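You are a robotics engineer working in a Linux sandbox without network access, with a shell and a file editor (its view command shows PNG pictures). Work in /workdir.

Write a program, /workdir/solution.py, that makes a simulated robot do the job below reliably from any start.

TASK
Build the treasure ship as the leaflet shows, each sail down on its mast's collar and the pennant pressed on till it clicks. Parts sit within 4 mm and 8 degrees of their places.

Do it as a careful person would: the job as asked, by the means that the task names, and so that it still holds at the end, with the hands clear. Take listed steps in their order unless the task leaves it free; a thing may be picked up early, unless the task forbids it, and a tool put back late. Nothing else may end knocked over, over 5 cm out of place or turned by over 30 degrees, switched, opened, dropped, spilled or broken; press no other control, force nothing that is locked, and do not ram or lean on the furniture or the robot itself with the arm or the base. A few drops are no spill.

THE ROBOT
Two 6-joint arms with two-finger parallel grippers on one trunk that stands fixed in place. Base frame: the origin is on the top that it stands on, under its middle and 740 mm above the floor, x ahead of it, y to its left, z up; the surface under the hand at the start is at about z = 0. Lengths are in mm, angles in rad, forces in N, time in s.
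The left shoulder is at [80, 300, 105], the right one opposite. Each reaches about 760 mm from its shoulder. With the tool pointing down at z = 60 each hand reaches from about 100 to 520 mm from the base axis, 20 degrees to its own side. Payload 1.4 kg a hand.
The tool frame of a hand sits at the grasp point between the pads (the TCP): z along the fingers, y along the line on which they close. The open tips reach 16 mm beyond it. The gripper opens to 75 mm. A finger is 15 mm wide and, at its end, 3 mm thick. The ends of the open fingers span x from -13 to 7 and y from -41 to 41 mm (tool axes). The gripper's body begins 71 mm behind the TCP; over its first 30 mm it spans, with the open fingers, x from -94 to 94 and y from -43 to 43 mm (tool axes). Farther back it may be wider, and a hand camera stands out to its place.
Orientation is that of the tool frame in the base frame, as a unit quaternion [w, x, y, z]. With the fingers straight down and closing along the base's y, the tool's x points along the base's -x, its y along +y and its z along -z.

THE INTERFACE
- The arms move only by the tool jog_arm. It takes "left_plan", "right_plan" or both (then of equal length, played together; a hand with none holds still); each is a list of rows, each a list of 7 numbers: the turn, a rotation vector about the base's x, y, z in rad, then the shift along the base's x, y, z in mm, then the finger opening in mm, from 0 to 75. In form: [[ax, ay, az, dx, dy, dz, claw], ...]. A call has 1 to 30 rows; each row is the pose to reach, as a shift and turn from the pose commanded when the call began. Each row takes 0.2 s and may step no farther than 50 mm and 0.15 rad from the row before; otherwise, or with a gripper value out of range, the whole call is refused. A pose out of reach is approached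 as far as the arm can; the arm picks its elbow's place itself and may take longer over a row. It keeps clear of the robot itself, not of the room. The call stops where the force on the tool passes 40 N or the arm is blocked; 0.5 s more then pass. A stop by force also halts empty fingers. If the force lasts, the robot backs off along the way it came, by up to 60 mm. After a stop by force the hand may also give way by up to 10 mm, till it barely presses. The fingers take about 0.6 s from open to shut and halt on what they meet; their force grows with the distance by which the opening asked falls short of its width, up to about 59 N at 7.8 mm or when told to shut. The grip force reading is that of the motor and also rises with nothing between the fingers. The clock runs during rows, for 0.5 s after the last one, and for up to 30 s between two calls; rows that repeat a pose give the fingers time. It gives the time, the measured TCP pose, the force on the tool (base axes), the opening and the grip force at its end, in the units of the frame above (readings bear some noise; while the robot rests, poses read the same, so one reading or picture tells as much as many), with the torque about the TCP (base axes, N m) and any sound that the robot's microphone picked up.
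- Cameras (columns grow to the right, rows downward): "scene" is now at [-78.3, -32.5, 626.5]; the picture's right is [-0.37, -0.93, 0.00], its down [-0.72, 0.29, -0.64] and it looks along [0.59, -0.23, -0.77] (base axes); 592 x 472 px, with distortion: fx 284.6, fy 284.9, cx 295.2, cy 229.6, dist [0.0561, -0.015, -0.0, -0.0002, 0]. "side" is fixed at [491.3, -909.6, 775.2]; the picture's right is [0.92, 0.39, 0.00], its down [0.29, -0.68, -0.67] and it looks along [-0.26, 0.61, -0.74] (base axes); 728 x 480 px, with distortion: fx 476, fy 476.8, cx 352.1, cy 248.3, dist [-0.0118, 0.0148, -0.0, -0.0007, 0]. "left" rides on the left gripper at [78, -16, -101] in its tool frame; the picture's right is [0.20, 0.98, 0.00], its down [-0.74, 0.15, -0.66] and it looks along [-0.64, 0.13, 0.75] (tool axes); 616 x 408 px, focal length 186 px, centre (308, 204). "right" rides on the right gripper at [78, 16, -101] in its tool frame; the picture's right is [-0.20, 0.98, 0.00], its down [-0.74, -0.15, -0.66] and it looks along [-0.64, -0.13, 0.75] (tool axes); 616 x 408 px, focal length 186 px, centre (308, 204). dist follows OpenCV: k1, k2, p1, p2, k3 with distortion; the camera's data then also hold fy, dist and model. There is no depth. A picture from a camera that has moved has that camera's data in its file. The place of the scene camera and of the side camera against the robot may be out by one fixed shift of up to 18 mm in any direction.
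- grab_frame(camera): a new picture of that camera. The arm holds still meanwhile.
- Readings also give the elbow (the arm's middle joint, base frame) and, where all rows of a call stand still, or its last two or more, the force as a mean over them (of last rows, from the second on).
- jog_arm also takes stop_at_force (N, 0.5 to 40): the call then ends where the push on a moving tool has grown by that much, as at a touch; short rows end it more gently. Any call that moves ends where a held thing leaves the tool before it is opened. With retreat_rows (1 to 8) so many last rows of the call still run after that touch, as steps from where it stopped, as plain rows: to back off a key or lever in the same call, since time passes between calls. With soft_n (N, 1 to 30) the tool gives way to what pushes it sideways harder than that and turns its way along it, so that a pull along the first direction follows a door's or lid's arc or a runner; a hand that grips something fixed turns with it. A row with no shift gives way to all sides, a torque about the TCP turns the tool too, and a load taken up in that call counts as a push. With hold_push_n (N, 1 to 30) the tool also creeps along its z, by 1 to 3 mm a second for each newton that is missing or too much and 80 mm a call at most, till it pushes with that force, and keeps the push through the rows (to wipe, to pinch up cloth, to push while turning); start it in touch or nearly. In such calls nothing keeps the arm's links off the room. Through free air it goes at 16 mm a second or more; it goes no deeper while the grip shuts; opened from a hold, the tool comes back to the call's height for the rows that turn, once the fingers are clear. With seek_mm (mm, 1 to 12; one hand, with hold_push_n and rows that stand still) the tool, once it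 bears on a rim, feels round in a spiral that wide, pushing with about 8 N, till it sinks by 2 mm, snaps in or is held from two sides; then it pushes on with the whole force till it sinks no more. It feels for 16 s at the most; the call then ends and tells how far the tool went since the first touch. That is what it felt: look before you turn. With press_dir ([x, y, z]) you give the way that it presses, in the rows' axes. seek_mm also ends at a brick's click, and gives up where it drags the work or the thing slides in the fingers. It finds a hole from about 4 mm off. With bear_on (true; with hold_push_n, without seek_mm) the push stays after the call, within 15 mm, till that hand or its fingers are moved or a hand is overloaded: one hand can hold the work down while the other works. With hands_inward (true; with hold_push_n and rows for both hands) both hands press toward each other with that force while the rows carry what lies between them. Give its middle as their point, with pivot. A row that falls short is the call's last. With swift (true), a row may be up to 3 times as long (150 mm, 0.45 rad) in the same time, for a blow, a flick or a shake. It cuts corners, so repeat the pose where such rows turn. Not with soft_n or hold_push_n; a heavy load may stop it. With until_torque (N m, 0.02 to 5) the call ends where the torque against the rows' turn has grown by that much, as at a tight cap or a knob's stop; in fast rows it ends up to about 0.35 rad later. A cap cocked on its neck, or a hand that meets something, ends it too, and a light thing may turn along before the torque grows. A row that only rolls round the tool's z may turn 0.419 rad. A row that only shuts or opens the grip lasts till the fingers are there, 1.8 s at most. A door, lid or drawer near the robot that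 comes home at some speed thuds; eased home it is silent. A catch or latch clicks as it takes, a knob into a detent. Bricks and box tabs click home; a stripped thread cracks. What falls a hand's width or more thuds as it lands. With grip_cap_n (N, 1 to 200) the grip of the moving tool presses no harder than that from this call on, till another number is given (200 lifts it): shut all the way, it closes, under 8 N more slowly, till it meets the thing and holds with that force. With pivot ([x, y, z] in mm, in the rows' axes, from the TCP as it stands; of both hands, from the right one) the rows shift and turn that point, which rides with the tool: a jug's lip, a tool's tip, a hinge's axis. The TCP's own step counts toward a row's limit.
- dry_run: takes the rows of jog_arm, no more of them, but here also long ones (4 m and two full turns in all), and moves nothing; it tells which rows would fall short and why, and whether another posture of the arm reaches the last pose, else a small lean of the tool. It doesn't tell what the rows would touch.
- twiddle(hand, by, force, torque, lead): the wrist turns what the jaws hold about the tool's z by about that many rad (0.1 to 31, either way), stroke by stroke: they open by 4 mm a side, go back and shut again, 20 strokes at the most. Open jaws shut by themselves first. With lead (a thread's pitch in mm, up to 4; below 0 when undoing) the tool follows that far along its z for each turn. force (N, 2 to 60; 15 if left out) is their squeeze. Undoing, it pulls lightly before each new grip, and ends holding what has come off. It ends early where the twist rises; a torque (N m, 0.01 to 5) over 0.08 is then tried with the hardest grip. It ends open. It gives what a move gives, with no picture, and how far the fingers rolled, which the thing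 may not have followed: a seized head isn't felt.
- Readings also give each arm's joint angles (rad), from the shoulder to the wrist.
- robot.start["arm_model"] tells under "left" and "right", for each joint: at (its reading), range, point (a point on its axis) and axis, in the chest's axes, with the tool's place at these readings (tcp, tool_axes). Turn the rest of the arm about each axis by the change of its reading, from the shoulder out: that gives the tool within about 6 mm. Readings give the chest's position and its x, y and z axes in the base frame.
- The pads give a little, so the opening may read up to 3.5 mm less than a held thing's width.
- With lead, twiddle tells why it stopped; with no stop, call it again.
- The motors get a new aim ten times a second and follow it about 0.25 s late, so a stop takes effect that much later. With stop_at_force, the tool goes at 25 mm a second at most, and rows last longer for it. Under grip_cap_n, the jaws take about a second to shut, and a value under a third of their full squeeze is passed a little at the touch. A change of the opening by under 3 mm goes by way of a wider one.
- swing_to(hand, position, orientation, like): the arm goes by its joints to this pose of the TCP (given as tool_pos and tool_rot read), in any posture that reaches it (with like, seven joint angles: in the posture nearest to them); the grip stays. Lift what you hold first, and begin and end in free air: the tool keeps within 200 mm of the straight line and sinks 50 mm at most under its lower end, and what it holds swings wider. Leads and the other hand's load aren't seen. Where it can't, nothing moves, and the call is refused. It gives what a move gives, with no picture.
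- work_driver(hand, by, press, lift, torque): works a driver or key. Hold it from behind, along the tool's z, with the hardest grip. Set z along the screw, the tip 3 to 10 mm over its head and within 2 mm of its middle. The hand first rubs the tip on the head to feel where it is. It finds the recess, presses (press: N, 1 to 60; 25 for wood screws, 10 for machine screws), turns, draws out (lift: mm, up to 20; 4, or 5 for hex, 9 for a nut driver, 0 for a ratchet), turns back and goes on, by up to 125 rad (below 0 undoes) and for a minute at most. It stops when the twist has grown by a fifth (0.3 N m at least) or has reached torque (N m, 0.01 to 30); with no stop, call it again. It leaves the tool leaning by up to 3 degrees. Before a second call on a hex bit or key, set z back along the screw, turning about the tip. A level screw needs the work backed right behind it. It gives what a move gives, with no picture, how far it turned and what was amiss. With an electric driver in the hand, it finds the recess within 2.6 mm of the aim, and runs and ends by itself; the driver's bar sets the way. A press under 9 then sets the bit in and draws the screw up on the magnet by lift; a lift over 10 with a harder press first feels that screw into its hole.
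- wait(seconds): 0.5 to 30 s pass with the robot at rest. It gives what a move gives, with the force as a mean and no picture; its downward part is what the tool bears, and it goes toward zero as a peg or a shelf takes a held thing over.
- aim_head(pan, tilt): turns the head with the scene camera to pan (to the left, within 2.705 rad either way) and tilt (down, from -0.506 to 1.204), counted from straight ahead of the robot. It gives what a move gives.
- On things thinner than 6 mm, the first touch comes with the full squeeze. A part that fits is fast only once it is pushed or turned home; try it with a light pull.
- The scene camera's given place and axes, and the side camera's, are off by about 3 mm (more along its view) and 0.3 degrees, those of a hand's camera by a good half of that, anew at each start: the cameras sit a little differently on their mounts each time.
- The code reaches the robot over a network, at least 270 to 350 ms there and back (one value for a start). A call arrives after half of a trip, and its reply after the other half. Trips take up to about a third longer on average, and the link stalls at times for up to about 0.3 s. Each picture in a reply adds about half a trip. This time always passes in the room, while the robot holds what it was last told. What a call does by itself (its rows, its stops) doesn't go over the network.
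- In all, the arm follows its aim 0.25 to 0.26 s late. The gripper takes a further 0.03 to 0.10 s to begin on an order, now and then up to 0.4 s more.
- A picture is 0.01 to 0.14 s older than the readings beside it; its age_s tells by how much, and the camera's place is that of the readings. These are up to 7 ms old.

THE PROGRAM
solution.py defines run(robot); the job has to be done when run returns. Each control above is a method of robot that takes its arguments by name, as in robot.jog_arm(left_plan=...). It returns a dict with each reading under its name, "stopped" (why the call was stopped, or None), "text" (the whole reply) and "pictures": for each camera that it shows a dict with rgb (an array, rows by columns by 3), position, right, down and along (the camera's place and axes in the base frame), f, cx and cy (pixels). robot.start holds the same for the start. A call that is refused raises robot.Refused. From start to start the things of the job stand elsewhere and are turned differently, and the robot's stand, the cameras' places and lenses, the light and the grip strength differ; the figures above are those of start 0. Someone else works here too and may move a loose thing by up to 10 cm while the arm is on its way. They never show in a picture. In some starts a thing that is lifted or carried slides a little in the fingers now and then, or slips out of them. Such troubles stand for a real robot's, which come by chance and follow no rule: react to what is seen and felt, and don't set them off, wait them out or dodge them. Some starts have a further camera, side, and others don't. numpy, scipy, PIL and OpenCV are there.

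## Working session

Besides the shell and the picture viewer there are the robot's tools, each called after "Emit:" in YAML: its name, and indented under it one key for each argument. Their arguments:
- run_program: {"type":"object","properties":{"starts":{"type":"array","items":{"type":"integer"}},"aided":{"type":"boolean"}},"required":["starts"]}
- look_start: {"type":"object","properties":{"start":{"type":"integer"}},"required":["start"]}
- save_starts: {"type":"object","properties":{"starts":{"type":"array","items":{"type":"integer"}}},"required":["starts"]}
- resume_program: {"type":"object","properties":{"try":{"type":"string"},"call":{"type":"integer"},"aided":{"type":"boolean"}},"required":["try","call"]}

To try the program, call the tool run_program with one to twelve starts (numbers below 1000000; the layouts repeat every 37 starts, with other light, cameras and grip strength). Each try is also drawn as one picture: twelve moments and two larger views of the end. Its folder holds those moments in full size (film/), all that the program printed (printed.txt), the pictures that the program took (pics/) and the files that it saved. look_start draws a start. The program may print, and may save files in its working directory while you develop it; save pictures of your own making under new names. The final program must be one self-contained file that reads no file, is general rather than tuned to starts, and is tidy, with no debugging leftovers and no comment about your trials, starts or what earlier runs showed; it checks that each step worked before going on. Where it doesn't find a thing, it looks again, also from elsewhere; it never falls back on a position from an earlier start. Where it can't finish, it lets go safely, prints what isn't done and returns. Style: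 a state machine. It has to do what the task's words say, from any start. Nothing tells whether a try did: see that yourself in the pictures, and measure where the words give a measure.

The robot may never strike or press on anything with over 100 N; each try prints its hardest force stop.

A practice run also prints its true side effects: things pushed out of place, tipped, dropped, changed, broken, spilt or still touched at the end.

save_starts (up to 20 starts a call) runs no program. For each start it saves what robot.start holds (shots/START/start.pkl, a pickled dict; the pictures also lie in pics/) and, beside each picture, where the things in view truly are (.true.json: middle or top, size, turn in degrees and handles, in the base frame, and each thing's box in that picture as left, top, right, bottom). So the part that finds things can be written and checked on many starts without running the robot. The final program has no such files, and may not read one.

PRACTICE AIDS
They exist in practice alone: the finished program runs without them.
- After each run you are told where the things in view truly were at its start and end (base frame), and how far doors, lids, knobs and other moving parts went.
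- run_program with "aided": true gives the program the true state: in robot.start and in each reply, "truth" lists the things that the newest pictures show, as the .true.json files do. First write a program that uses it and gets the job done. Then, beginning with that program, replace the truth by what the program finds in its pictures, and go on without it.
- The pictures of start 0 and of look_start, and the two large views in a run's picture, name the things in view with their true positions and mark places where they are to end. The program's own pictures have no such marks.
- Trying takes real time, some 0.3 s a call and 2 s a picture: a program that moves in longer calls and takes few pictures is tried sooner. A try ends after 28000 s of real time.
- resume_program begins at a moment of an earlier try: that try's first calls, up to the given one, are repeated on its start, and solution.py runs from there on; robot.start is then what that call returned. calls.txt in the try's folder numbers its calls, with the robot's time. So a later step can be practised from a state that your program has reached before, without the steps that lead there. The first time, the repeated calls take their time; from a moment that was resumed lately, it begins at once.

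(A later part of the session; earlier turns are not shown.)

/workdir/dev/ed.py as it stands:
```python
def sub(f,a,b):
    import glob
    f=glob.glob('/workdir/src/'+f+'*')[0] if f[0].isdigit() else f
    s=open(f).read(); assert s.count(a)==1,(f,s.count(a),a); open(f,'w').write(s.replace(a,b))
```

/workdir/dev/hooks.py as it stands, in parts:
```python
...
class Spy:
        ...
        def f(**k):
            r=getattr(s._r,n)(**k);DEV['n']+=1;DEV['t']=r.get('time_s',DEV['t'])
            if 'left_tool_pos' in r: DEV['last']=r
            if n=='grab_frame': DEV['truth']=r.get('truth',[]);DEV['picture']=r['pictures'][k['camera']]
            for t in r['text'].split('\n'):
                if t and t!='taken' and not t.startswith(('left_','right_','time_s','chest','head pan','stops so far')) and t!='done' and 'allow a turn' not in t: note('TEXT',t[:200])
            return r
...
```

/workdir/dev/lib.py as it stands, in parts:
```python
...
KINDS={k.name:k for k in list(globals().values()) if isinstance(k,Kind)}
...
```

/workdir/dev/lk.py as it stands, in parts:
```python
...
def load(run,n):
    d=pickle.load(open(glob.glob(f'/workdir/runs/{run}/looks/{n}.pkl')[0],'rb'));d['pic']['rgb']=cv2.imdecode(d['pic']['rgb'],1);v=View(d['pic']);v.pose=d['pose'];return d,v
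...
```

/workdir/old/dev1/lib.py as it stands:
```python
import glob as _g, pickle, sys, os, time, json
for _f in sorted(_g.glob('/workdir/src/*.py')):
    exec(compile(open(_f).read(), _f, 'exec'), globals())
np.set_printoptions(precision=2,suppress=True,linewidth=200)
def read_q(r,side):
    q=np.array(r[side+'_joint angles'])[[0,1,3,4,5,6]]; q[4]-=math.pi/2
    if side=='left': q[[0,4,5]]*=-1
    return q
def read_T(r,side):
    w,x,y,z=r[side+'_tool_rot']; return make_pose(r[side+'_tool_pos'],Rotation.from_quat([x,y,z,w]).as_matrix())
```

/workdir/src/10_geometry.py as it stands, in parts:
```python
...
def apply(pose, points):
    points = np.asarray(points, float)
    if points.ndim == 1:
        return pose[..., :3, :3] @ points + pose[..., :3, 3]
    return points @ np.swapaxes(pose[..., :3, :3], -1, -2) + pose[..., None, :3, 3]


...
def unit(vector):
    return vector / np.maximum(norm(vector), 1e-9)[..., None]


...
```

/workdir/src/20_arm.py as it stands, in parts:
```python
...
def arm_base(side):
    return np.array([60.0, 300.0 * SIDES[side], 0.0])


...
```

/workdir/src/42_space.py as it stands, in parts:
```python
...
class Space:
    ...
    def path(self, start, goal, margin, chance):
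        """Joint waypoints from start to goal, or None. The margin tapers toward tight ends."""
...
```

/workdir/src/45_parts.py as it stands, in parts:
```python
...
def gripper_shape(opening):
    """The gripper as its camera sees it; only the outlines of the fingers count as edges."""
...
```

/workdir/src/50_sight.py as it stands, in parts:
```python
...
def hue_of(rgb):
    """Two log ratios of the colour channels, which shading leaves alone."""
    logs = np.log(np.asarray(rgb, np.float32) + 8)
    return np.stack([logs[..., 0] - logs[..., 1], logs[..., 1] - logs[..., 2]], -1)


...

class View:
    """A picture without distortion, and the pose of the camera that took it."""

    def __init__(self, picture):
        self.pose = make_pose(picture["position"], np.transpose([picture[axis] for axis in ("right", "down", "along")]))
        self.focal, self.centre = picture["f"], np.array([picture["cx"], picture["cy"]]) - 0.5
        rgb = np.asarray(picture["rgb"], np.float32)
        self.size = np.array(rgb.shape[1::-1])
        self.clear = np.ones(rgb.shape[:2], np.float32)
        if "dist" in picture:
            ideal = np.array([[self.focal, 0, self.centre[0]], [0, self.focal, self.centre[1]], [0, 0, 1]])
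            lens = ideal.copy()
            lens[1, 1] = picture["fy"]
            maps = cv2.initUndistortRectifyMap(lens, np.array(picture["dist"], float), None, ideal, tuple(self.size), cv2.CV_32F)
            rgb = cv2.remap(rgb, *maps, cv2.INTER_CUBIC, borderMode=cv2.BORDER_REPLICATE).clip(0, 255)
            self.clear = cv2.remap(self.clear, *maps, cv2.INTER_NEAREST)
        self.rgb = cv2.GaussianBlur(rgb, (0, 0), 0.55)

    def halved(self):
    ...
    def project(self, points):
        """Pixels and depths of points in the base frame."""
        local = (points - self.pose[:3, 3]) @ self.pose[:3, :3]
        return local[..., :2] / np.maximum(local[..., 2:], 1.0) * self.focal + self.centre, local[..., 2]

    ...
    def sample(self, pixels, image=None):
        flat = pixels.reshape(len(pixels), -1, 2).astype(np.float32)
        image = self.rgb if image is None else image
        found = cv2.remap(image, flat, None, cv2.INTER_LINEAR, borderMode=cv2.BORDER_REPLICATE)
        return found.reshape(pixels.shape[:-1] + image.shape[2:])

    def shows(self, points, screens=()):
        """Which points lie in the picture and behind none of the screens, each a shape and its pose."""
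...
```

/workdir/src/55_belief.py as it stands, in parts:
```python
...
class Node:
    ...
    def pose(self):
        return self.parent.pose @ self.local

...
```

View /workdir/tmp/a.png

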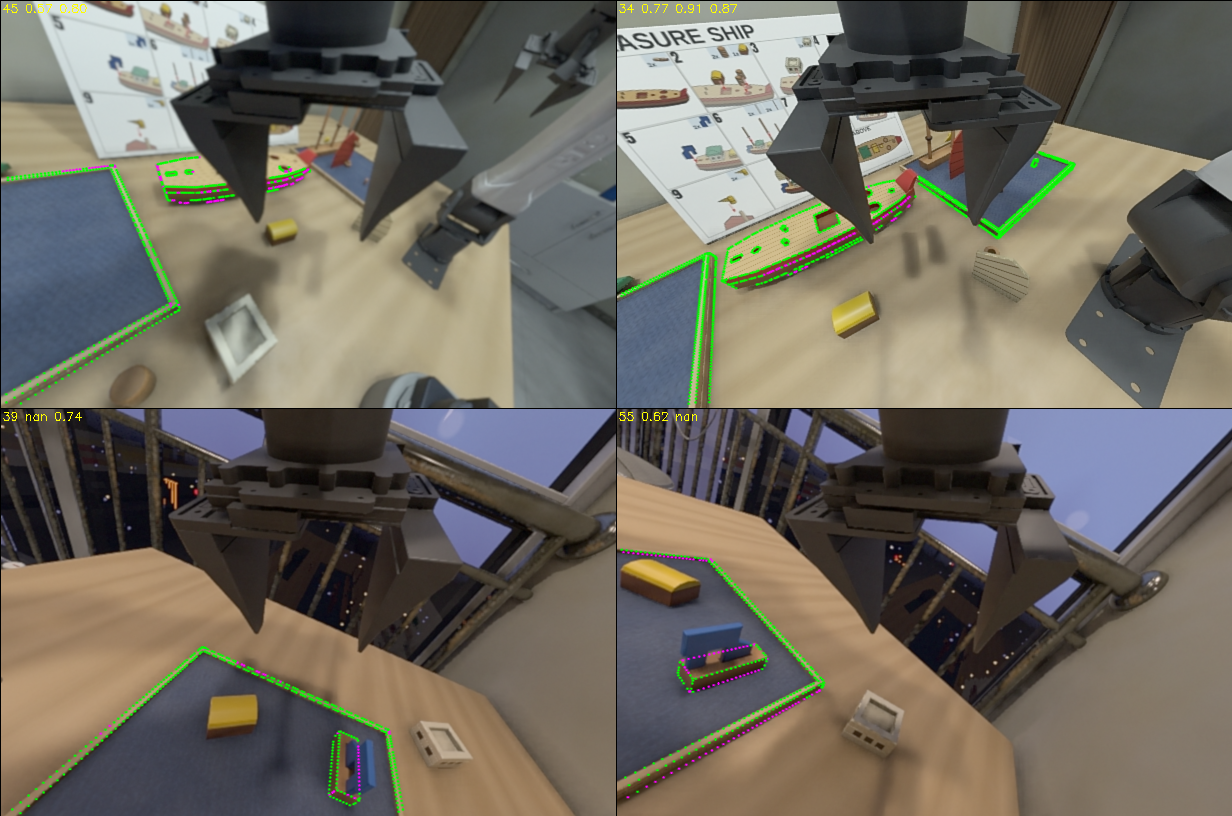

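```bash
cd /workdir; cat src/45_parts.py; cat dev/lib.py; ls runs | tr '\n' ' '; du -sh runs; df -h . | tail -1
```

```text
# --------------------------------------------------------------------------
# The kit. A part's frame lies under the axis along which it goes in, x toward the bow.
# --------------------------------------------------------------------------

DECK, TRAY_FLOOR = 40.0, 8.0
SLOT_X, MIZZEN_X, CABIN_X, CHEST_X, MAIN_X, BARREL_X, FORE_X = -127.85, -105.8, -68.75, -13.8, 20.25, 54.25, 94.25
Pinch = namedtuple("Pinch", "point axis width cost")


class Kind:
    """A sort of thing: its shape, in how many turns about z it looks alike, where it can be pinched,
    and where it can be pushed to swing it round a mast."""

    ROUND = 24

    def __init__(self, name, shape, folds=1, pinches=(), vanes=()):
        self.name, self.shape, self.folds, self.pinches, self.vanes = name, shape, folds, pinches, vanes
        self.symmetries = turn(2, np.arange(folds) * 2 * math.pi / folds)
        cells = np.unique(np.round(np.vstack([shape.corners, shape.skin]) / 14), axis=0, return_index=True)[1]
        self.balls = np.insert(np.vstack([shape.corners, shape.skin])[cells], 3, 6.0, axis=1)

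    def rests(self):
        """The poses in which it can lie on the floor at the origin, the upright one first."""
        bodies = [ConvexHull(solid.rings.reshape(-1, 3)) for solid in self.shape.solids]
        centre = np.average([body.points.mean(0) for body in bodies], axis=0, weights=[body.area for body in bodies])
        planes = ConvexHull(self.shape.corners - centre).equations
        downs = [-Z]
        for *down, offset in planes:
            beside = (planes[:, :3] @ down < 0.9999) & (planes[:, :3] @ down > 0)
            slant = np.sqrt(1 - (planes[beside, :3] @ down) ** 2)
            footing = ((planes[beside, :3] @ down * offset - planes[beside, 3]) / slant).min(initial=9)
            alike = (self.symmetries[:, :3, :3] @ down) @ np.transpose(downs)
            if footing > max(0.5, -0.05 * offset) and (np.abs(alike) if self is BARREL else alike).max() < 0.93:
                downs.append(np.array(down))
        poses = [turn(1, math.acos(-np.clip(d[2], -1, 1))) @ turn(2, -math.atan2(d[1], d[0] + 1e-9)) for d in downs]
        return [shift(*-apply(pose, self.shape.middle)[:2], -apply(pose, self.shape.corners)[:, 2].min()) @ pose for pose in poses]


def pinch_row(height, axis, width, cost, aside):
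    """A pinch through the middle, and one to either side of it."""
    return [Pinch(height * Z + k * aside * np.cross(Z, axis), axis, width, cost + 1.5 * abs(k)) for k in (0, -1, 1)]


def hull_kind():
    half = [(-140.4, 26.9), (-105.2, 37.6), (-45.4, 42.6), (44, 41.5), (94.2, 30.4), (129.3, 15.7)]
    outline = np.array([(x, -y) for x, y in half] + half[::-1])
    body = stack([(outline * (0.88, 0.8), 0), (outline, 15.3), (outline, 29.3), (outline, DECK)], ["any", "brown", "red", "deck"], 1.0)
    bow = stack([([(110.5, -22.8), (128.6, -17.2), (128.6, 17.2), (110.5, 22.8)], DECK), (rectangle(7.9, 27.8, 137.2), 58.2)], "red")
    pins = [prism(circle(5.9, CABIN_X, y, 12), DECK, DECK + 7.4, "wood", 0.6) for y in (-14, 14)]
    holes = [rectangle(12, 7.7, SLOT_X), circle(9.7, MIZZEN_X), rectangle(30, 42.1, CHEST_X), circle(11.5, MAIN_X),
             circle(22.4, BARREL_X, 20), circle(22.4, BARREL_X, -20), circle(9.7, FORE_X)]
    return Kind("hull", Shape([body, bow] + pins, [loop(level(hole, DECK), Z, DARK_INSIDE, "deck") for hole in holes], 2.0))


def barrel_kind():
    rim = circle(19.8)
    hoops = [loop(level(rim, z), level(unit(rim), 0), DARK_LINE, "wood") for z in (5.6, 11.6, 17.6, 23.6)]
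    return Kind("barrel", Shape([prism(rim, 0, 29.5, "wood", 1.5)], hoops), Kind.ROUND,
                [Pinch((0, 0, 22), Y, 20, 0), Pinch((0, 0, 16), Y, 20, 0)])


def chest_kind():
    arc = [(13.9, 19.4), (12.1, 23.6), (7, 27)]
    lid = plate(arc + [(0, 28.2)] + [(-x, z) for x, z in arc[::-1]], -20, 20, "yellow", 0.8)
    return Kind("chest", Shape([prism(rectangle(27.8, 39.9), 0, 19.4, "brown", 0.3), lid]), 2,
                pinch_row(19, Y, 40, 0, 7) + pinch_row(12, X, 28, 0, 10) + [Pinch((0, 0, 16), X, 28, 1.5)])


def cabin_kind():
    marks = [loop(level(rectangle(27.2, 37), 26.5), Z, BORDER, "white")]
    for quarter in range(4):
        wall, (half, places) = turn(2, quarter * math.pi / 2), ((26.1, (-9, 9)), (21, (-13, 0, 13)))[quarter % 2]
        marks += [loop(apply(wall, upright(rectangle(8.8, 7.9, x, 13.8), -half)), apply(wall, -Y), DARK_INSIDE, "white") for x in places]
    return Kind("cabin", Shape([prism(rectangle(42, 52.2), 0, 26.5, "white", 0.35)], marks), 2,
                pinch_row(16, X, 42, 0, 14) + pinch_row(16, Y, 52, 0.2, 11))


def roof_kind():
    eave = rectangle(47.9, 55.9)
    solids = [prism(rectangle(25, 35), 0, 7.7, "green", 0.8), stack([(eave, 7.7), (eave, 13.7), (rectangle(3, 28.3), 26)], "green", 0.7)]
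    return Kind("roof", Shape(solids), 2, pinch_row(11, X, 48, 0, 14) + pinch_row(11, Y, 56, 0.3, 12))


def rudder_kind():
    pieces = [rectangle(30.7, 21.7, -7.35, 44.75), rectangle(9.4, 17.7, 0, 25.05),
              [(-35, 0), (-15.2, 0), (-15.2, 38.2), (-22.7, 38.2), (-35, 28.3)]]
    pinches = [Pinch((x, 0, z), Y, 6, cost) for x, z, cost in ((-6, 46, 0), (-16, 46, 0.3), (1, 49, 0.4), (-26, 24, 1), (-25, 9, 1))]
    return Kind("rudder", Shape([plate(piece, -3, 3, "blue", 0.85) for piece in pieces]), 1,
                pinches + [Pinch((-7.35, 0, 47), X, 30.7, 1), Pinch((-25.1, 0, 8), X, 19.8, 2)])


def mast_kind(name, diameter, collar, length):
    shaft, tip = circle(diameter - 0.2), circle(diameter - 3.3)
    solids = [stack([(tip, 0), (shaft, 3.5), (shaft, length - 3.8), (tip, length - 0.3)], "wood", 0.3),
              prism(circle(diameter + 6.5), collar - 4, collar - 0.1, "dark", 0.6)]
    shape, heights = Shape(solids), [collar - 25] + list(np.linspace(collar + 20, length - 8, 4))
    shape.importance[np.abs(shape.points[:, 2:] - (1, collar - 2, length - 1)).min(1) < 3] = 3
    return Kind(name, shape, Kind.ROUND, [Pinch((0, 0, z), Y, diameter, abs(z - collar - 20) / 60) for z in heights])


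def sail_kind(name, paint, mast, fore, aft, height):
    outline = np.array([(fore / aft, 0), (fore / aft, 0.8), (-0.45, 1), (-0.85, 0.8), (-1, 0.42), (-0.94, 0)]) * (aft, height)
    ring, back, upper = mast + 8, mast / 2 + 6.45, 0.62 * height
    solids, marks = [plate(outline, back - 2.85, back, paint, 0.4)], []
    for z in (0, upper):
        solids.append(prism(circle(ring), z, z + 9.8, "wood", 0.3))
        marks.append(loop(level(circle(mast + 0.7), z + 9.8), Z, BORDER, "any"))
    for i, (length, rise) in enumerate(((0.91, 0.055), (0.94, 0.117), (0.91, 0.187), (0.84, 0.264), (0.63, 0.349))):
        seam = np.array([(0, 0), (-length * (fore + aft), length * rise * height)]) + (fore - 1, (0.131 + 0.137 * i) * height)
        marks += [Mark(upright(seam, back - 2.85), -Y, DARK_LINE, paint), Mark(upright(seam, back), Y, DARK_LINE, paint)]
    pinches = [Pinch((-u * aft, back - 1.45, v * height), Y, 3, 0) for u, v in ((0.5, 0.82), (0.72, 0.68), (0.78, 0.42), (0.5, 0.55))]
    pinches += [Pinch((0, (back - ring / 2) / 2, upper + 5), Y, back + ring / 2, 0.5), Pinch((0, 0, 5), X, ring, 5)]
    pinches += [Pinch((0, 0, upper + 5), turn(2, a * DEG)[:3, 0], ring, 2.5 + abs(a) / 10) for a in (0, -15, 15)]
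    if fore + aft < WIDE_OPEN - 10:
        pinches.append(Pinch(((fore - aft) / 2, back - 1.45, 0.42 * height), X, fore + aft, 4))
    vanes = [(-u * aft, back - 1.45, v * height) for u, v in ((0.68, 0.68), (0.85, 0.45), (0.5, 0.88))]
    return Kind(name, Shape(solids, marks), 1, pinches, vanes)


def pennant_kind():
    cap = stack([(circle(15.9), 0), (circle(15.9), 21.9), (circle(10), 26.1)], "yellow", 0.55)
    flag = plate([(-7, 9.2), (-7, 23.8), (-34, 17.1)], -1, 1, "yellow")
    pinches = [Pinch((0, 0, z), turn(2, a * DEG)[:3, 1], 16, abs(a) / 90 + cost) for a in range(-45, 46, 15) for z, cost in ((15, 0), (18.5, 2))]
    pinches += [Pinch((0, 0, 4), X, 16, 2), Pinch((-13, 0, 17), X, 42, 4)]
    return Kind("pennant", Shape([cap, flag], pitch=1.0), 1, pinches, [(-23, 0, 17)])


def tray_kind(name, fittings):
    rims = [prism(rectangle(250, 5, 0, y), 0, 13.6, "deck") for y in (-127.5, 127.5)]
    rims += [prism(rectangle(5, 259.8, x), 0.1, 13.5, "deck") for x in (-122.4, 122.4)]
    fittings = [prism(outline, TRAY_FLOOR, top, "wood", 0.5) for outline, top in fittings]
    return Kind(name, Shape([prism(rectangle(249, 259), 0.5, TRAY_FLOOR, "felt")] + rims + fittings, pitch=3.0), 1 if fittings else 4)


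def leaflet_kind():
    board = stack([(rectangle(421, 4, 0, -95), 6), (rectangle(421, 4, 0, 54), 265)], "white")
    return Kind("leaflet", Shape([board], pitch=5.0))


@functools.lru_cache(maxsize=None)
def gripper_shape(opening):
    """The gripper as its camera sees it; only the outlines of the fingers count as edges."""
    solids = [prism(rectangle(106, 110, -42), -90, -48, "any"), prism(rectangle(66, 66, -44), -200, -90, "any")]
    for sign in (1, -1):
        rings = [(np.array([(x, inner), (FINGER_EDGE, inner), (FINGER_EDGE, outer), (x, outer)]) * (1, sign) + (0, sign * opening / 2), z)
                 for z, x, inner, outer in FINGER]
        solids += [stack(rings[:2], "any"), stack(rings[1:], "any")]
    shape = Shape(solids, pitch=2.5)
    shape.lengths *= (shape.points[:, 2] > -38) & ((np.abs(shape.directions[:, 2]) > 0.1) | (shape.points[:, 2] > 14))
    shape.kinds[:] = OUTLINE
    return shape


HULL, BARREL, CHEST, CABIN, ROOF = hull_kind(), barrel_kind(), chest_kind(), cabin_kind(), roof_kind()
RUDDER, PENNANT, LEAFLET = rudder_kind(), pennant_kind(), leaflet_kind()
SHORT_MAST, TALL_MAST = mast_kind("short mast", 8, 66, 146), mast_kind("tall mast", 10, 84, 200)
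SMALL_SAIL = sail_kind("small sail", "canvas", 8, 12.9, 45.8, 74)
LARGE_SAIL = sail_kind("large sail", "red", 10, 17.9, 72.1, 100)
PEGS, RACK_HOLES = ((-10, 5), (-40, -75), (75, -75)), ((-70, 85), (0, 85), (70, 85))
RIGGING_TRAY = tray_kind("rigging tray", [(rectangle(180, 30, 0, 85), 25.8)] + [(circle(7, x, y, 10), 23) for x, y in PEGS])
CARGO_TRAY = tray_kind("cargo tray", [(rectangle(50, 22, -65, 70), 23.5)])
BARE_TRAY = tray_kind("tray", [])
MASTS, SAILS, LANDMARKS = (SHORT_MAST, TALL_MAST), (SMALL_SAIL, LARGE_SAIL), (HULL, RIGGING_TRAY, CARGO_TRAY)

# A step of the leaflet: the part, the step whose part bears it (None: the hull), its seat on that, the height
# over the seat from which it goes straight down, and the heights at which it enters a hole or goes over a mast.
Step = namedtuple("Step", "name kind bearer seat clear entries")
STEPS = (Step("port barrel", BARREL, None, (BARREL_X, 20, DECK - 10), 10, (10,)),
         Step("starboard barrel", BARREL, None, (BARREL_X, -20, DECK - 10), 10, (10,)),
         Step("chest", CHEST, None, (CHEST_X, 0, DECK - 10), 10, (10,)),
         Step("cabin", CABIN, None, (CABIN_X, 0, DECK), 8, (7.5,)),
         Step("roof", ROOF, "cabin", (0, 0, 20.5), 8, (7,)),
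         Step("rudder", RUDDER, None, (SLOT_X, 0, DECK - 34), 34, (18,)),
         Step("aft mast", SHORT_MAST, None, (MIZZEN_X, 0, DECK - 24), 24, (24,)),
         Step("tall mast", TALL_MAST, None, (MAIN_X, 0, DECK - 24), 24, (24,)),
         Step("fore mast", SHORT_MAST, None, (FORE_X, 0, DECK - 24), 24, (24,)),
         Step("aft sail", SMALL_SAIL, "aft mast", (0, 0, 66), 80, (80, 34)),
         Step("fore sail", SMALL_SAIL, "fore mast", (0, 0, 66), 80, (80, 34)),
         Step("large sail", LARGE_SAIL, "tall mast", (0, 0, 84), 116, (116, 54)),
         Step("pennant", PENNANT, "tall mast", (0, 0, 189.5), 10.5, (10.5,)))
STANDS = [Step(kind.name, kind, tray.name, (x, y, TRAY_FLOOR), depth, (depth,))
          for kinds, tray, places, depth in ((SAILS, RIGGING_TRAY, PEGS, 15), (MASTS, RIGGING_TRAY, RACK_HOLES, 18),
                                             ([RUDDER], CARGO_TRAY, [(-44.7, 70)], 15.5)) for kind in kinds for x, y in places]
import os
os.environ.setdefault('OMP_NUM_THREADS','1');os.environ.setdefault('OPENBLAS_NUM_THREADS','1')
import glob as _g, pickle, sys, time, json
for _f in sorted(_g.glob('/workdir/src/*.py'))+['/workdir/dev/hooks.py']:
    exec(compile(open(_f).read(), _f, 'exec'), globals())
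KINDS={k.name:k for k in list(globals().values()) if isinstance(k,Kind)}
def read_q(r,side):
    q=np.array(r[side+'_joint angles'])[[0,1,3,4,5,6]]; q[4]-=math.pi/2
    if side=='left': q[[0,4,5]]*=-1
    return q
def read_T(r,side):
    w,x,y,z=r[side+'_tool_rot']; return make_pose(r[side+'_tool_pos'],Rotation.from_quat([x,y,z,w]).as_matrix())
003_start4 004_start4 005_start6 006_start4 007_start4 008_start4 009_start4 010_start14 010_start20 010_start4 011_start14 011_start20 011_start4 012_start14 012_start20 013_start14 013_start20 013_start5 014_start10 014_start18 014_start29 014_start34 014_start36 014_start4 014_start8 014_start9 015_start0 015_start3 016_start0 017_start16 017_start2 017_start21 017_start32 017_start36 017_start4 017_start8 017_start9 018_start4 019_start39 019_start41 019_start45 019_start46 019_start47 019_start55 019_start65 019_start66 019_start68 019_start71 019_start72 019_start73 5.1G	runs
/dev/vda        252G  7.3G   74G   9% /
```

```bash
cd /workdir; cat > tmp/cast.py <<'E'
import sys; sys.path.insert(0,'/workdir/dev')
from lk import *
runs=[os.path.basename(r) for r in sorted(glob.glob('/workdir/runs/01[4-9]*'))]
out={}
def med(v,shape,pose,scr,paint=None):
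    pts=apply(pose,shape.skin);n=shape.skin_normals@pose[:3,:3].T
    ok=((n*unit(v.pose[:3,3]-pts)).sum(1)>0.3)&v.shows(pts,scr)
    if paint is not None: ok&=shape.skin_paints==paint
    if ok.sum()<8: return None
    c=v.sample(v.project(pts[ok])[0]);return np.r_[np.median(hue_of(c),0),np.median(c.mean(1))]
for run in runs:
    ns=sorted(int(f[:-4]) for f in os.listdir(f'/workdir/runs/{run}/looks'))
    side={}
    for l in open(f'/workdir/runs/{run}/log.txt'):
        w=l.split()
        if len(w)>2 and w[1]=='look': side[int(w[0].split('/')[0])]=w[2]
    for n in ns[::2]:
        d,v=load(run,n)
        if d['tool'] is None: continue
        g=(gripper_shape(round(d['width']/2)*2),d['tool']);allb=[(KINDS[k].shape,p) for k,p in d['all']]+[g]
        rec={}
        m=med(v,*g,allb)
        if m is not None: rec['grip']=m
        for k,p,q in d['things']:
            if q>0.55:
                s=KINDS[k].shape
                for pa in set(s.skin_paints):
                    m=med(v,s,p,allb,pa)
                    if m is not None and pa: rec[k.split()[-1]+':'+list(PAINTS)[pa]]=m
        out.setdefault((run,side[n]),[]).append(rec)
pickle.dump(out,open('/workdir/tmp/cast.pkl','wb'))
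E
cd tmp; time python cast.py; cat > cast2.py <<'E'
import sys; sys.path.insert(0,'/workdir/dev')
from lib import *
np.set_printoptions(precision=2)
out=pickle.load(open('/workdir/tmp/cast.pkl','rb'))
keys=sorted({k for L in out.values() for r in L for k in r})
M={c:{k:np.median([r[k] for r in L if k in r],0) for k in keys if sum(k in r for r in L)>=2} for c,L in out.items()}
for c,m in M.items():
    if c[0][:3]=='019': print(c,*[m.get(k) for k in ('grip','tray:felt','hull:deck')])
for k in keys:
    row=[]
    for ref in (None,'grip','tray:felt','hull:deck'):
        D=np.array([m[k][:2]-(m[ref][:2] if ref else 0) for m in M.values() if k in m and (ref is None or ref in m)])
        if len(D)>3: row.append(D.std(0))
        if ref is None: mean=D.mean(0) if len(D) else None;n=len(D)
    print('%-16s'%k,n,mean,PAINT_HUES[PAINT[k.split(':')[1]]] if ':' in k else '',*row)
E
python cast2.py
```

```text
Traceback (most recent call last):
  File "/workdir/tmp/cast.py", line 12, in <module>
    ns=sorted(int(f[:-4]) for f in os.listdir(f'/workdir/runs/{run}/looks'))
                                   ~~~~~~~~~~^^^^^^^^^^^^^^^^^^^^^^^^^^^^^^
FileNotFoundError: [Errno 2] No such file or directory: '/workdir/runs/016_start0/looks'

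real	0m12.306s
user	0m11.616s
sys	0m0.325s
Traceback (most recent call last):
  File "/workdir/tmp/cast2.py", line 4, in <module>
    out=pickle.load(open('/workdir/tmp/cast.pkl','rb'))
                    ~~~~^^^^^^^^^^^^^^^^^^^^^^^^^^^^^^
FileNotFoundError: [Errno 2] No such file or directory: '/workdir/tmp/cast.pkl'
```

```bash
cd /workdir/tmp; sed -i "s#/workdir/runs/01\[4-9\]\*'))\]#/workdir/runs/01[4-9]*')) if os.path.isdir(r+'/looks')]#" cast.py; time python cast.py; python cast2.py
```

```text
('019_start39', 'l') [ 0.03  0.08 27.03] [-0.14 -0.23 61.08] [ 0.2   0.4  99.45]
('019_start39', 'r') [ 0.05  0.11 28.59] [-0.13 -0.22 61.25] [  0.21   0.41 123.09]
('019_start41', 'r') [-0.03  0.08 29.96] [-0.21 -0.29 61.72] [  0.13   0.35 115.87]
('019_start41', 'l') [-0.04  0.06 28.21] [-0.23 -0.3  70.  ] [  0.11   0.34 127.74]
('019_start45', 'r') [-0.01  0.09 35.88] [-0.18 -0.25 61.39] [  0.15   0.38 123.64]
('019_start45', 'l') [-0.04  0.05 25.26] [-0.22 -0.27 65.91] [  0.12   0.37 125.28]
('019_start46', 'r') [ 0.02  0.1  29.  ] [-0.16 -0.26 56.29] [  0.16   0.39 126.86]
('019_start46', 'l') [ 0.    0.07 25.66] [-0.18 -0.27 57.44] [  0.16   0.38 109.9 ]
('019_start47', 'r') [ 0.    0.06 28.42] [-0.15 -0.27 59.6 ] [  0.18   0.37 137.29]
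('019_start47', 'l') [ 0.17  0.14 26.23] [-0.02 -0.18 54.36] [  0.3    0.46 115.21]
('019_start55', 'r') [-0.03  0.06 29.25] [-0.19 -0.26 60.31] [  0.14   0.38 107.89]
('019_start55', 'l') [ 0.08  0.07 23.84] [-0.09 -0.19 50.17] [  0.24   0.46 107.42]
('019_start65', 'r') [ 0.07  0.18 26.75] [-0.13 -0.19 60.16] [  0.2    0.44 116.96]
('019_start65', 'l') [-0.02  0.09 32.47] [-0.19 -0.25 55.71] [  0.15   0.39 119.56]
('019_start66', 'l') [ 0.03  0.12 27.29] [-0.15 -0.2  78.22] [  0.17   0.42 161.38]
('019_start66', 'r') [ 0.05  0.15 33.18] [-0.14 -0.21 71.45] [  0.18   0.42 134.84]
('019_start68', 'r') [ 0.03  0.12 23.98] [-0.14 -0.25 53.1 ] [  0.2    0.36 100.66]
('019_start68', 'l') [ 0.03  0.1  27.46] [-0.15 -0.25 62.24] [  0.19   0.38 119.36]
('019_start71', 'l') [-0.02  0.01 27.04] [-0.19 -0.28 65.28] [  0.14   0.34 139.87]
('019_start71', 'r') [-0.01  0.01 22.01] [-0.2  -0.32 61.46] [  0.13   0.3  127.69]
('019_start72', 'r') [-0.01  0.05 33.36] [-0.16 -0.28 61.96] [  0.18   0.35 115.71]
('019_start72', 'l') [ 0.01  0.01 33.57] [-0.15 -0.28 72.87] [  0.18   0.34 134.52]
('019_start73', 'r') [ 0.08  0.09 30.3 ] [-0.1  -0.18 70.69] [  0.22   0.43 152.21]
('019_start73', 'l') [-0.08  0.02 33.67] [-0.25 -0.29 77.63] [  0.09   0.35 141.47]
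barrel:wood      26 [0.28 0.39] [0.31 0.38] [0.05 0.08] [0.01 0.04] [0.02 0.06] [0.02 0.06]
cabin:white      27 [0.04 0.18] [0.01 0.18] [0.05 0.07] [0.03 0.04] [0.03 0.05] [0.03 0.05]
chest:brown      22 [0.4  0.48] [0.35 0.41] [0.06 0.12] [0.05 0.1 ] [0.05 0.11] [0.06 0.11]
chest:yellow     21 [0.17 1.05] [0.17 1.11] [0.05 0.12] [0.03 0.11] [0.03 0.12] [0.03 0.12]
grip             55 [0.01 0.08]  [0.04 0.05] [0. 0.] [0.02 0.03] [0.02 0.03]
hull:brown       37 [0.38 0.45] [0.35 0.41] [0.04 0.05] [0.02 0.04] [0.02 0.04] [0.02 0.04]
hull:deck        51 [0.17 0.39] [0.16 0.37] [0.04 0.04] [0.02 0.03] [0.01 0.01] [0. 0.]
hull:red         32 [0.85 0.33] [1.   0.14] [0.07 0.06] [0.07 0.04] [0.06 0.05] [0.06 0.05]
mast:dark        32 [0.21 0.29] [0.25 0.22] [0.05 0.07] [0.03 0.05] [0.02 0.05] [0.02 0.05]
mast:wood        36 [0.32 0.44] [0.31 0.38] [0.04 0.06] [0.02 0.03] [0.02 0.05] [0.02 0.05]
pennant:yellow   23 [0.2 1. ] [0.17 1.11] [0.04 0.15] [0.03 0.14] [0.03 0.15] [0.02 0.14]
roof:green       20 [-0.58  0.26] [-0.7   0.28] [0.08 0.07] [0.08 0.04] [0.08 0.05] [0.08 0.06]
rudder:blue      26 [-0.29 -0.48] [-0.52 -0.59] [0.11 0.12] [0.11 0.12] [0.11 0.13] [0.11 0.13]
sail:canvas      23 [0.11 0.32] [0.11 0.26] [0.04 0.05] [0.02 0.03] [0.02 0.04] [0.02 0.04]
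sail:red         17 [0.93 0.3 ] [1.   0.14] [0.04 0.05] [0.03 0.04] [0.02 0.04] [0.02 0.04]
sail:wood        35 [0.3  0.41] [0.31 0.38] [0.05 0.06] [0.02 0.04] [0.02 0.05] [0.02 0.05]
tray:deck        44 [0.12 0.27] [0.16 0.37] [0.04 0.04] [0.02 0.05] [0.02 0.04] [0.02 0.03]
tray:felt        53 [-0.16 -0.24] [-0.22 -0.34] [0.04 0.03] [0.02 0.03] [0. 0.] [0.01 0.01]
tray:wood        43 [0.29 0.38] [0.31 0.38] [0.04 0.05] [0.02 0.04] [0.02 0.03] [0.02 0.03]
real	1m16.607s
user	1m13.706s
sys	0m1.332s
```

```bash
cd /workdir/tmp; cat > z.py <<'E'
import sys; sys.path.insert(0,'/workdir/dev')
from lk import *
ims=[]
for run,n in (('019_start45',45),('019_start45',21),('019_start45',65),('019_start45',98)):
    d,v=load(run,n);ims.append(cv2.resize(d['pic']['rgb'][::-1,::-1,::-1],None,fx=1.5,fy=1.5,interpolation=cv2.INTER_CUBIC));print(d['pic'].keys(),d['pic'].get('age_s'))
cv2.imwrite('/workdir/tmp/a.png',np.vstack([np.hstack(ims[:2]),np.hstack(ims[2:])]))
E
python z.py; ../lg 019_45 96 116 look | cut -c1-100
```

```text
dict_keys(['position', 'right', 'down', 'along', 'f', 'cx', 'cy', 'age_s', 'rgb']) 0.138
dict_keys(['position', 'right', 'down', 'along', 'f', 'cx', 'cy', 'age_s', 'rgb']) 0.115
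dict_keys(['position', 'right', 'down', 'along', 'f', 'cx', 'cy', 'age_s', 'rgb']) 0.133
dict_keys(['position', 'right', 'down', 'along', 'f', 'cx', 'cy', 'age_s', 'rgb']) 0.13
98/360 look l | hull 0.62 e0.1,1.3,-0.0 y0 t0/0 z0 | cargo 0.69 
100/366 look l | cargo 0.72 | hull 0.54 e-0.1,1.5,-0.0 y0 t0/0 z0
102/372 look l | hull 0.77 e0.1,1.6,-0.0 y0 t0/0 z0
104/382 look l | cargo 0.75 
107/395 look r | rig 0.85 
109/404 look r | hull 0.88 e-0.0,1.7,-0.0 y0 t0/0 z0 | cargo 0.85 
111/412 look r | rig 0.90 
114/424 look r | hull 0.89 e-0.1,1.6,-0.0 y0 t0/0 z0 | cargo 0.82 
116/429 look r | cargo 0.83 
```

View /workdir/tmp/a.png

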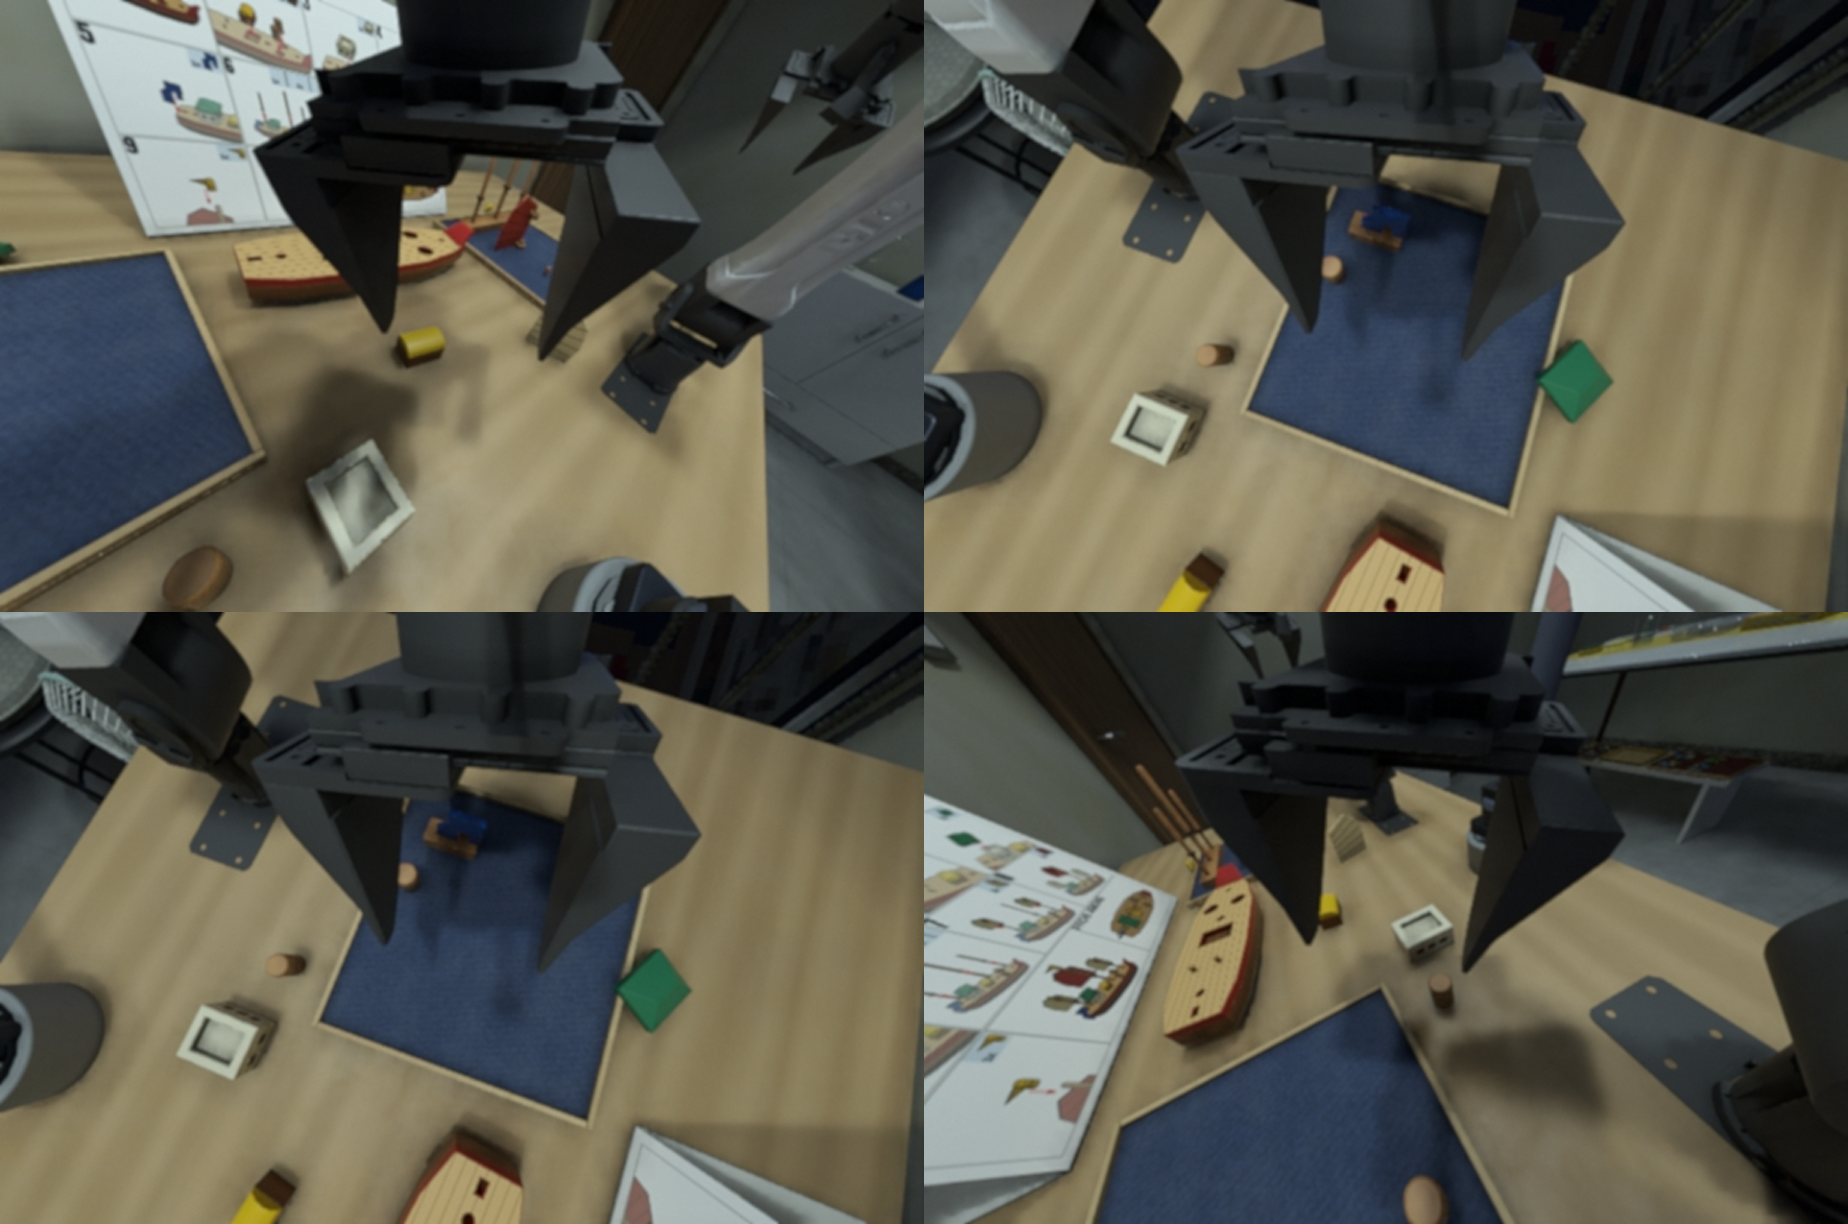

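```bash
cd /workdir/tmp; cat > cams.py <<'E'
import sys; sys.path.insert(0,'/workdir/dev')
from lk import *
def cameras(pat='01[4-9]'):
    for r in sorted(glob.glob(f'/workdir/runs/{pat}*')):
        if not os.path.isdir(r+'/looks'): continue
        side={}
        for l in open(r+'/log.txt'):
            w=l.split()
            if len(w)>2 and w[1]=='look': side.setdefault(w[2],[]).append(int(w[0].split('/')[0]))
        for s,ns in side.items(): yield os.path.basename(r),s,ns
E
cat > sharp.py <<'E'
from cams import *
np.set_printoptions(precision=2)
def grad(g): return np.hypot(cv2.Sobel(g,cv2.CV_32F,1,0,ksize=1),cv2.Sobel(g,cv2.CV_32F,0,1,ksize=1))
for run,s,ns in cameras('01[479]'):
    R=[]
    for n in ns[::max(1,len(ns)//8)]:
        d,v=load(run,n);g=d['pic']['rgb'].astype(np.float32).mean(-1)
        f,c=grad(g),grad(cv2.GaussianBlur(g,(0,0),1.0));m=c>np.percentile(c,99)
        r=np.median(f[m]/c[m]);noise=np.median(np.abs(g-cv2.GaussianBlur(g,(0,0),1)))
        R.append((1/np.sqrt(r*r-1),noise))
    print(run[:3],run[9:],s,np.mean(R,0),np.std(R,0),end=' | ' if s!='r' else '\n')
E
python sharp.py
```

```text
014 10 s [0.76 0.59] [0. 0.] | 014 10 l [0.67 0.73] [0.04 0.05] | 014 10 r [0.95 0.58] [0.12 0.1 ]
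014 18 s [0.75 0.63] [0. 0.] | 014 18 l [1.22 0.56] [0.04 0.04] | 014 18 r [0.7 0.6] [0.03 0.06]
014 29 s [0.88 0.55] [0. 0.] | 014 34 s [0.73 0.61] [0.   0.01] | 014 36 s [0.87 0.57] [0. 0.] | 014 36 l [0.83 0.57] [0.04 0.04] | 014 36 r [1.05 0.54] [0.03 0.04]
014 4 s [0.7  0.58] [0. 0.] | 014 4 l [0.9 0.7] [0.04 0.04] | 014 4 r [0.74 0.6 ] [0.04 0.08]
014 8 s [0.75 0.61] [0. 0.] | 014 8 l [1.02 0.58] [0.03 0.02] | 014 8 r [0.83 0.6 ] [0.04 0.06]
014 9 s [0.86 0.58] [0. 0.] | 014 9 l [0.71 0.64] [0.02 0.04] | 014 9 r [0.74 0.54] [0.04 0.04]
017 16 s [0.71 0.6 ] [0. 0.] | 017 16 l [0.86 0.59] [0.03 0.04] | 017 16 r [0.95 0.6 ] [0.02 0.05]
017 2 s [0.78 0.66] [0.   0.04] | 017 2 l [0.71 0.64] [0.03 0.06] | 017 2 r [1.1  0.57] [0.04 0.04]
017 21 s [0.71 0.68] [0. 0.] | 017 21 l [1.06 0.61] [0.02 0.04] | 017 21 r [0.96 0.61] [0.07 0.06]
017 32 s [0.88 0.61] [0. 0.] | 017 32 l [0.79 0.67] [0.03 0.06] | 017 32 r [0.76 0.64] [0.01 0.07]
017 36 s [0.87 0.57] [0. 0.] | 017 36 l [0.82 0.54] [0.04 0.04] | 017 36 r [1.06 0.66] [0.04 0.07]
017 4 s [0.69 0.57] [0. 0.] | 017 4 l [0.88 0.77] [0.03 0.05] | 017 4 r [0.73 0.66] [0.04 0.06]
017 8 s [0.76 0.61] [0. 0.] | 017 8 l [1.05 0.57] [0.05 0.05] | 017 8 r [0.79 0.69] [0.03 0.08]
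017 9 s [0.87 0.59] [0. 0.] | 017 9 l [0.69 0.63] [0.03 0.06] | 017 9 r [0.67 0.64] [0.03 0.08]
019 39 s [0.74 0.6 ] [0.02 0.03] | 019 39 l [0.62 0.7 ] [0.02 0.06] | 019 39 r [0.69 0.68] [0.03 0.06]
019 41 s [0.82 0.63] [0. 0.] | 019 41 l [0.91 0.61] [0.01 0.02] | 019 41 r [0.72 0.71] [0.04 0.06]
019 45 s [0.78 0.57] [0. 0.] | 019 45 l [1.24 0.56] [0.03 0.04] | 019 45 r [0.65 0.7 ] [0.02 0.08]
019 46 s [0.9  0.54] [0. 0.] | 019 46 l [0.85 0.6 ] [0.02 0.05] | 019 46 r [0.95 0.62] [0.04 0.06]
019 47 s [0.82 0.55] [0. 0.] | 019 47 l [0.9 0.6] [0.02 0.05] | 019 47 r [0.66 0.66] [0.03 0.06]
019 55 s [0.77 0.58] [0. 0.] | 019 55 l [0.81 0.62] [0.03 0.03] | 019 55 r [0.8  0.58] [0.02 0.04]
019 65 s [0.71 0.6 ] [0. 0.] | 019 65 l [0.92 0.57] [0.06 0.03] | 019 65 r [0.72 0.68] [0.03 0.05]
019 66 s [0.9  0.58] [0.02 0.01] | 019 66 l [1.05 0.58] [0.04 0.04] | 019 66 r [1.16 0.56] [0.04 0.05]
019 68 s [0.85 0.55] [0. 0.] | 019 68 l [0.79 0.63] [0.02 0.03] | 019 68 r [0.63 0.65] [0.04 0.06]
019 71 s [0.74 0.69] [0.   0.01] | 019 71 l [0.93 0.63] [0.03 0.07] | 019 71 r [0.68 0.58] [0.04 0.09]
019 72 s [0.84 0.55] [0. 0.] | 019 72 l [0.91 0.64] [0.03 0.05] | 019 72 r [0.76 0.71] [0.03 0.12]
019 73 s [0.88 0.54] [0. 0.] | 019 73 l [0.75 0.67] [0.02 0.12] | 019 73 r [1.16 0.55] [0.03 0.05]
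```

```bash
cd /workdir/tmp; cat > e.py <<'E'
import sys; sys.path.insert(0,'/workdir/dev')
from ed import sub
sub('50','''class View:
    """A picture without distortion, and the pose of the camera that took it."""
''','''def evenly_sharp(rgb):
    """A picture with its grain smoothed, and sharpened by as much as its strongest edges are blurred."""
    grey = rgb.mean(-1)
    fine, coarse = (np.hypot(*np.gradient(image)) for image in (grey, cv2.GaussianBlur(grey, (0, 0), 1.0)))
    strongest = coarse >= max(np.percentile(coarse, 99), 1e-6)
    blur = 1 / max(np.median(fine[strongest] / coarse[strongest]) ** 2 - 1, 0.5)
    rgb = cv2.GaussianBlur(rgb, (0, 0), 0.55)
    return np.maximum(rgb + max(0.0, KK * (float(blur) - K0)) * (rgb - cv2.GaussianBlur(rgb, (0, 0), KS)), 0)
KK,K0,KS,KB=1.3,0.55,1.2,0.8


class View:
    """A picture without distortion, and the pose of the camera that took it."""
''')
sub('50','''        self.rgb = cv2.GaussianBlur(rgb, (0, 0), 0.55)
''','''        self.rgb = evenly_sharp(rgb)

    def balance(self, grey_points):
        """Take out the colour cast, as it shows at points that are known to be grey."""
        shown = grey_points[self.shows(grey_points)]
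        if len(shown) > 20:
            red, blue = KB * np.median(hue_of(self.sample(self.project(shown)[0])), axis=0)
            self.rgb = np.maximum((self.rgb + 8) * np.exp([-red, 0, blue], dtype=np.float32) - 8, 0)
''')
E
python e.py; cat > bal.py <<'E'
from cams import *
np.set_printoptions(precision=2)
from cast2 import M
E
cat > bal.py <<'E'
from cams import *
np.set_printoptions(precision=3)
def med(v,shape,pose,scr,paint=None):
    pts=apply(pose,shape.skin);n=shape.skin_normals@pose[:3,:3].T
    ok=((n*unit(v.pose[:3,3]-pts)).sum(1)>0.3)&v.shows(pts,scr)
    if paint is not None: ok&=shape.skin_paints==paint
    if ok.sum()<8: return None
    c=v.sample(v.project(pts[ok])[0]);return np.median(hue_of(c),0)
def at(v,p):
    p=p[v.shows(p)];return np.median(hue_of(v.sample(v.project(p)[0])),0) if len(p)>10 else np.full(2,np.nan)
g=np.mgrid[0:1,-25:26:5,-110:-54:5].reshape(3,-1).T*1.0
g2=np.mgrid[0:1,-30:31:5,-85:-54:3].reshape(3,-1).T*1.0
rng=np.random.default_rng(0)
feet=np.vstack([arm_base(s)+rng.uniform((-25,-90,0),(25,90,1),(100,3)) for s in SIDES])
pole=np.vstack([b[:3]+rng.uniform(-6,6,(20,3)) for b in HEAD_BALLS[1:9]])
H=[];S=[]
for run,s,ns in cameras('01[479]'):
    for n in ns[::max(1,len(ns)//14)]:
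        d,v=load(run,n);allb=[(KINDS[k].shape,p) for k,p in d['all']]
        if s!='s': gs=gripper_shape(round(d['width']/2)*2);allb.append((gs,d['tool']))
        ref=[med(v,KINDS[k].shape,p,allb,PAINT['felt']) for k,p in d['all'] if 'tray' in k];ref=[r for r in ref if r is not None]
        if not ref: continue
        ref=np.mean(ref,0)
        if s=='s': S.append([ref,at(v,feet),at(v,pole)])
        else: H.append([ref,at(v,apply(d['tool'],g)),at(v,apply(d['tool'],g2)),at(v,apply(d['tool'],gs.skin))])
for A in (np.array(H),np.array(S)):
    print(len(A),np.nanmean(A,0).tolist(),A[:,0].std(0))
    for k in (0.4,0.6,0.8,1): print(k,*np.nanstd(A[:,:1]-k*A[:,1:],0))
E
python bal.py
```

```text
598 [[-0.15246672928333282, -0.2378520667552948], [0.01250163372606039, 0.04929414764046669], [0.03039925917983055, 0.06745409965515137], [0.02439817227423191, 0.07609196752309799]] [0.05 0.06]
0.4 [0.042 0.058] [0.042 0.06 ] [0.04  0.057]
0.6 [0.041 0.061] [0.042 0.065] [0.038 0.059]
0.8 [0.042 0.066] [0.045 0.074] [0.039 0.064]
1 [0.046 0.074] [0.05  0.084] [0.042 0.071]
37 [[-0.15114594150233912, -0.21964253928210284], [-0.02408851803960027, 0.013256230869808712], [-0.07707399300166538, -0.12201583385467529]] [0.038 0.045]
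0.4 [0.029 0.037] [0.028 0.035]
0.6 [0.025 0.035] [0.023 0.032]
0.8 [0.022 0.033] [0.02 0.03]
1 [0.021 0.034] [0.018 0.03 ]
```

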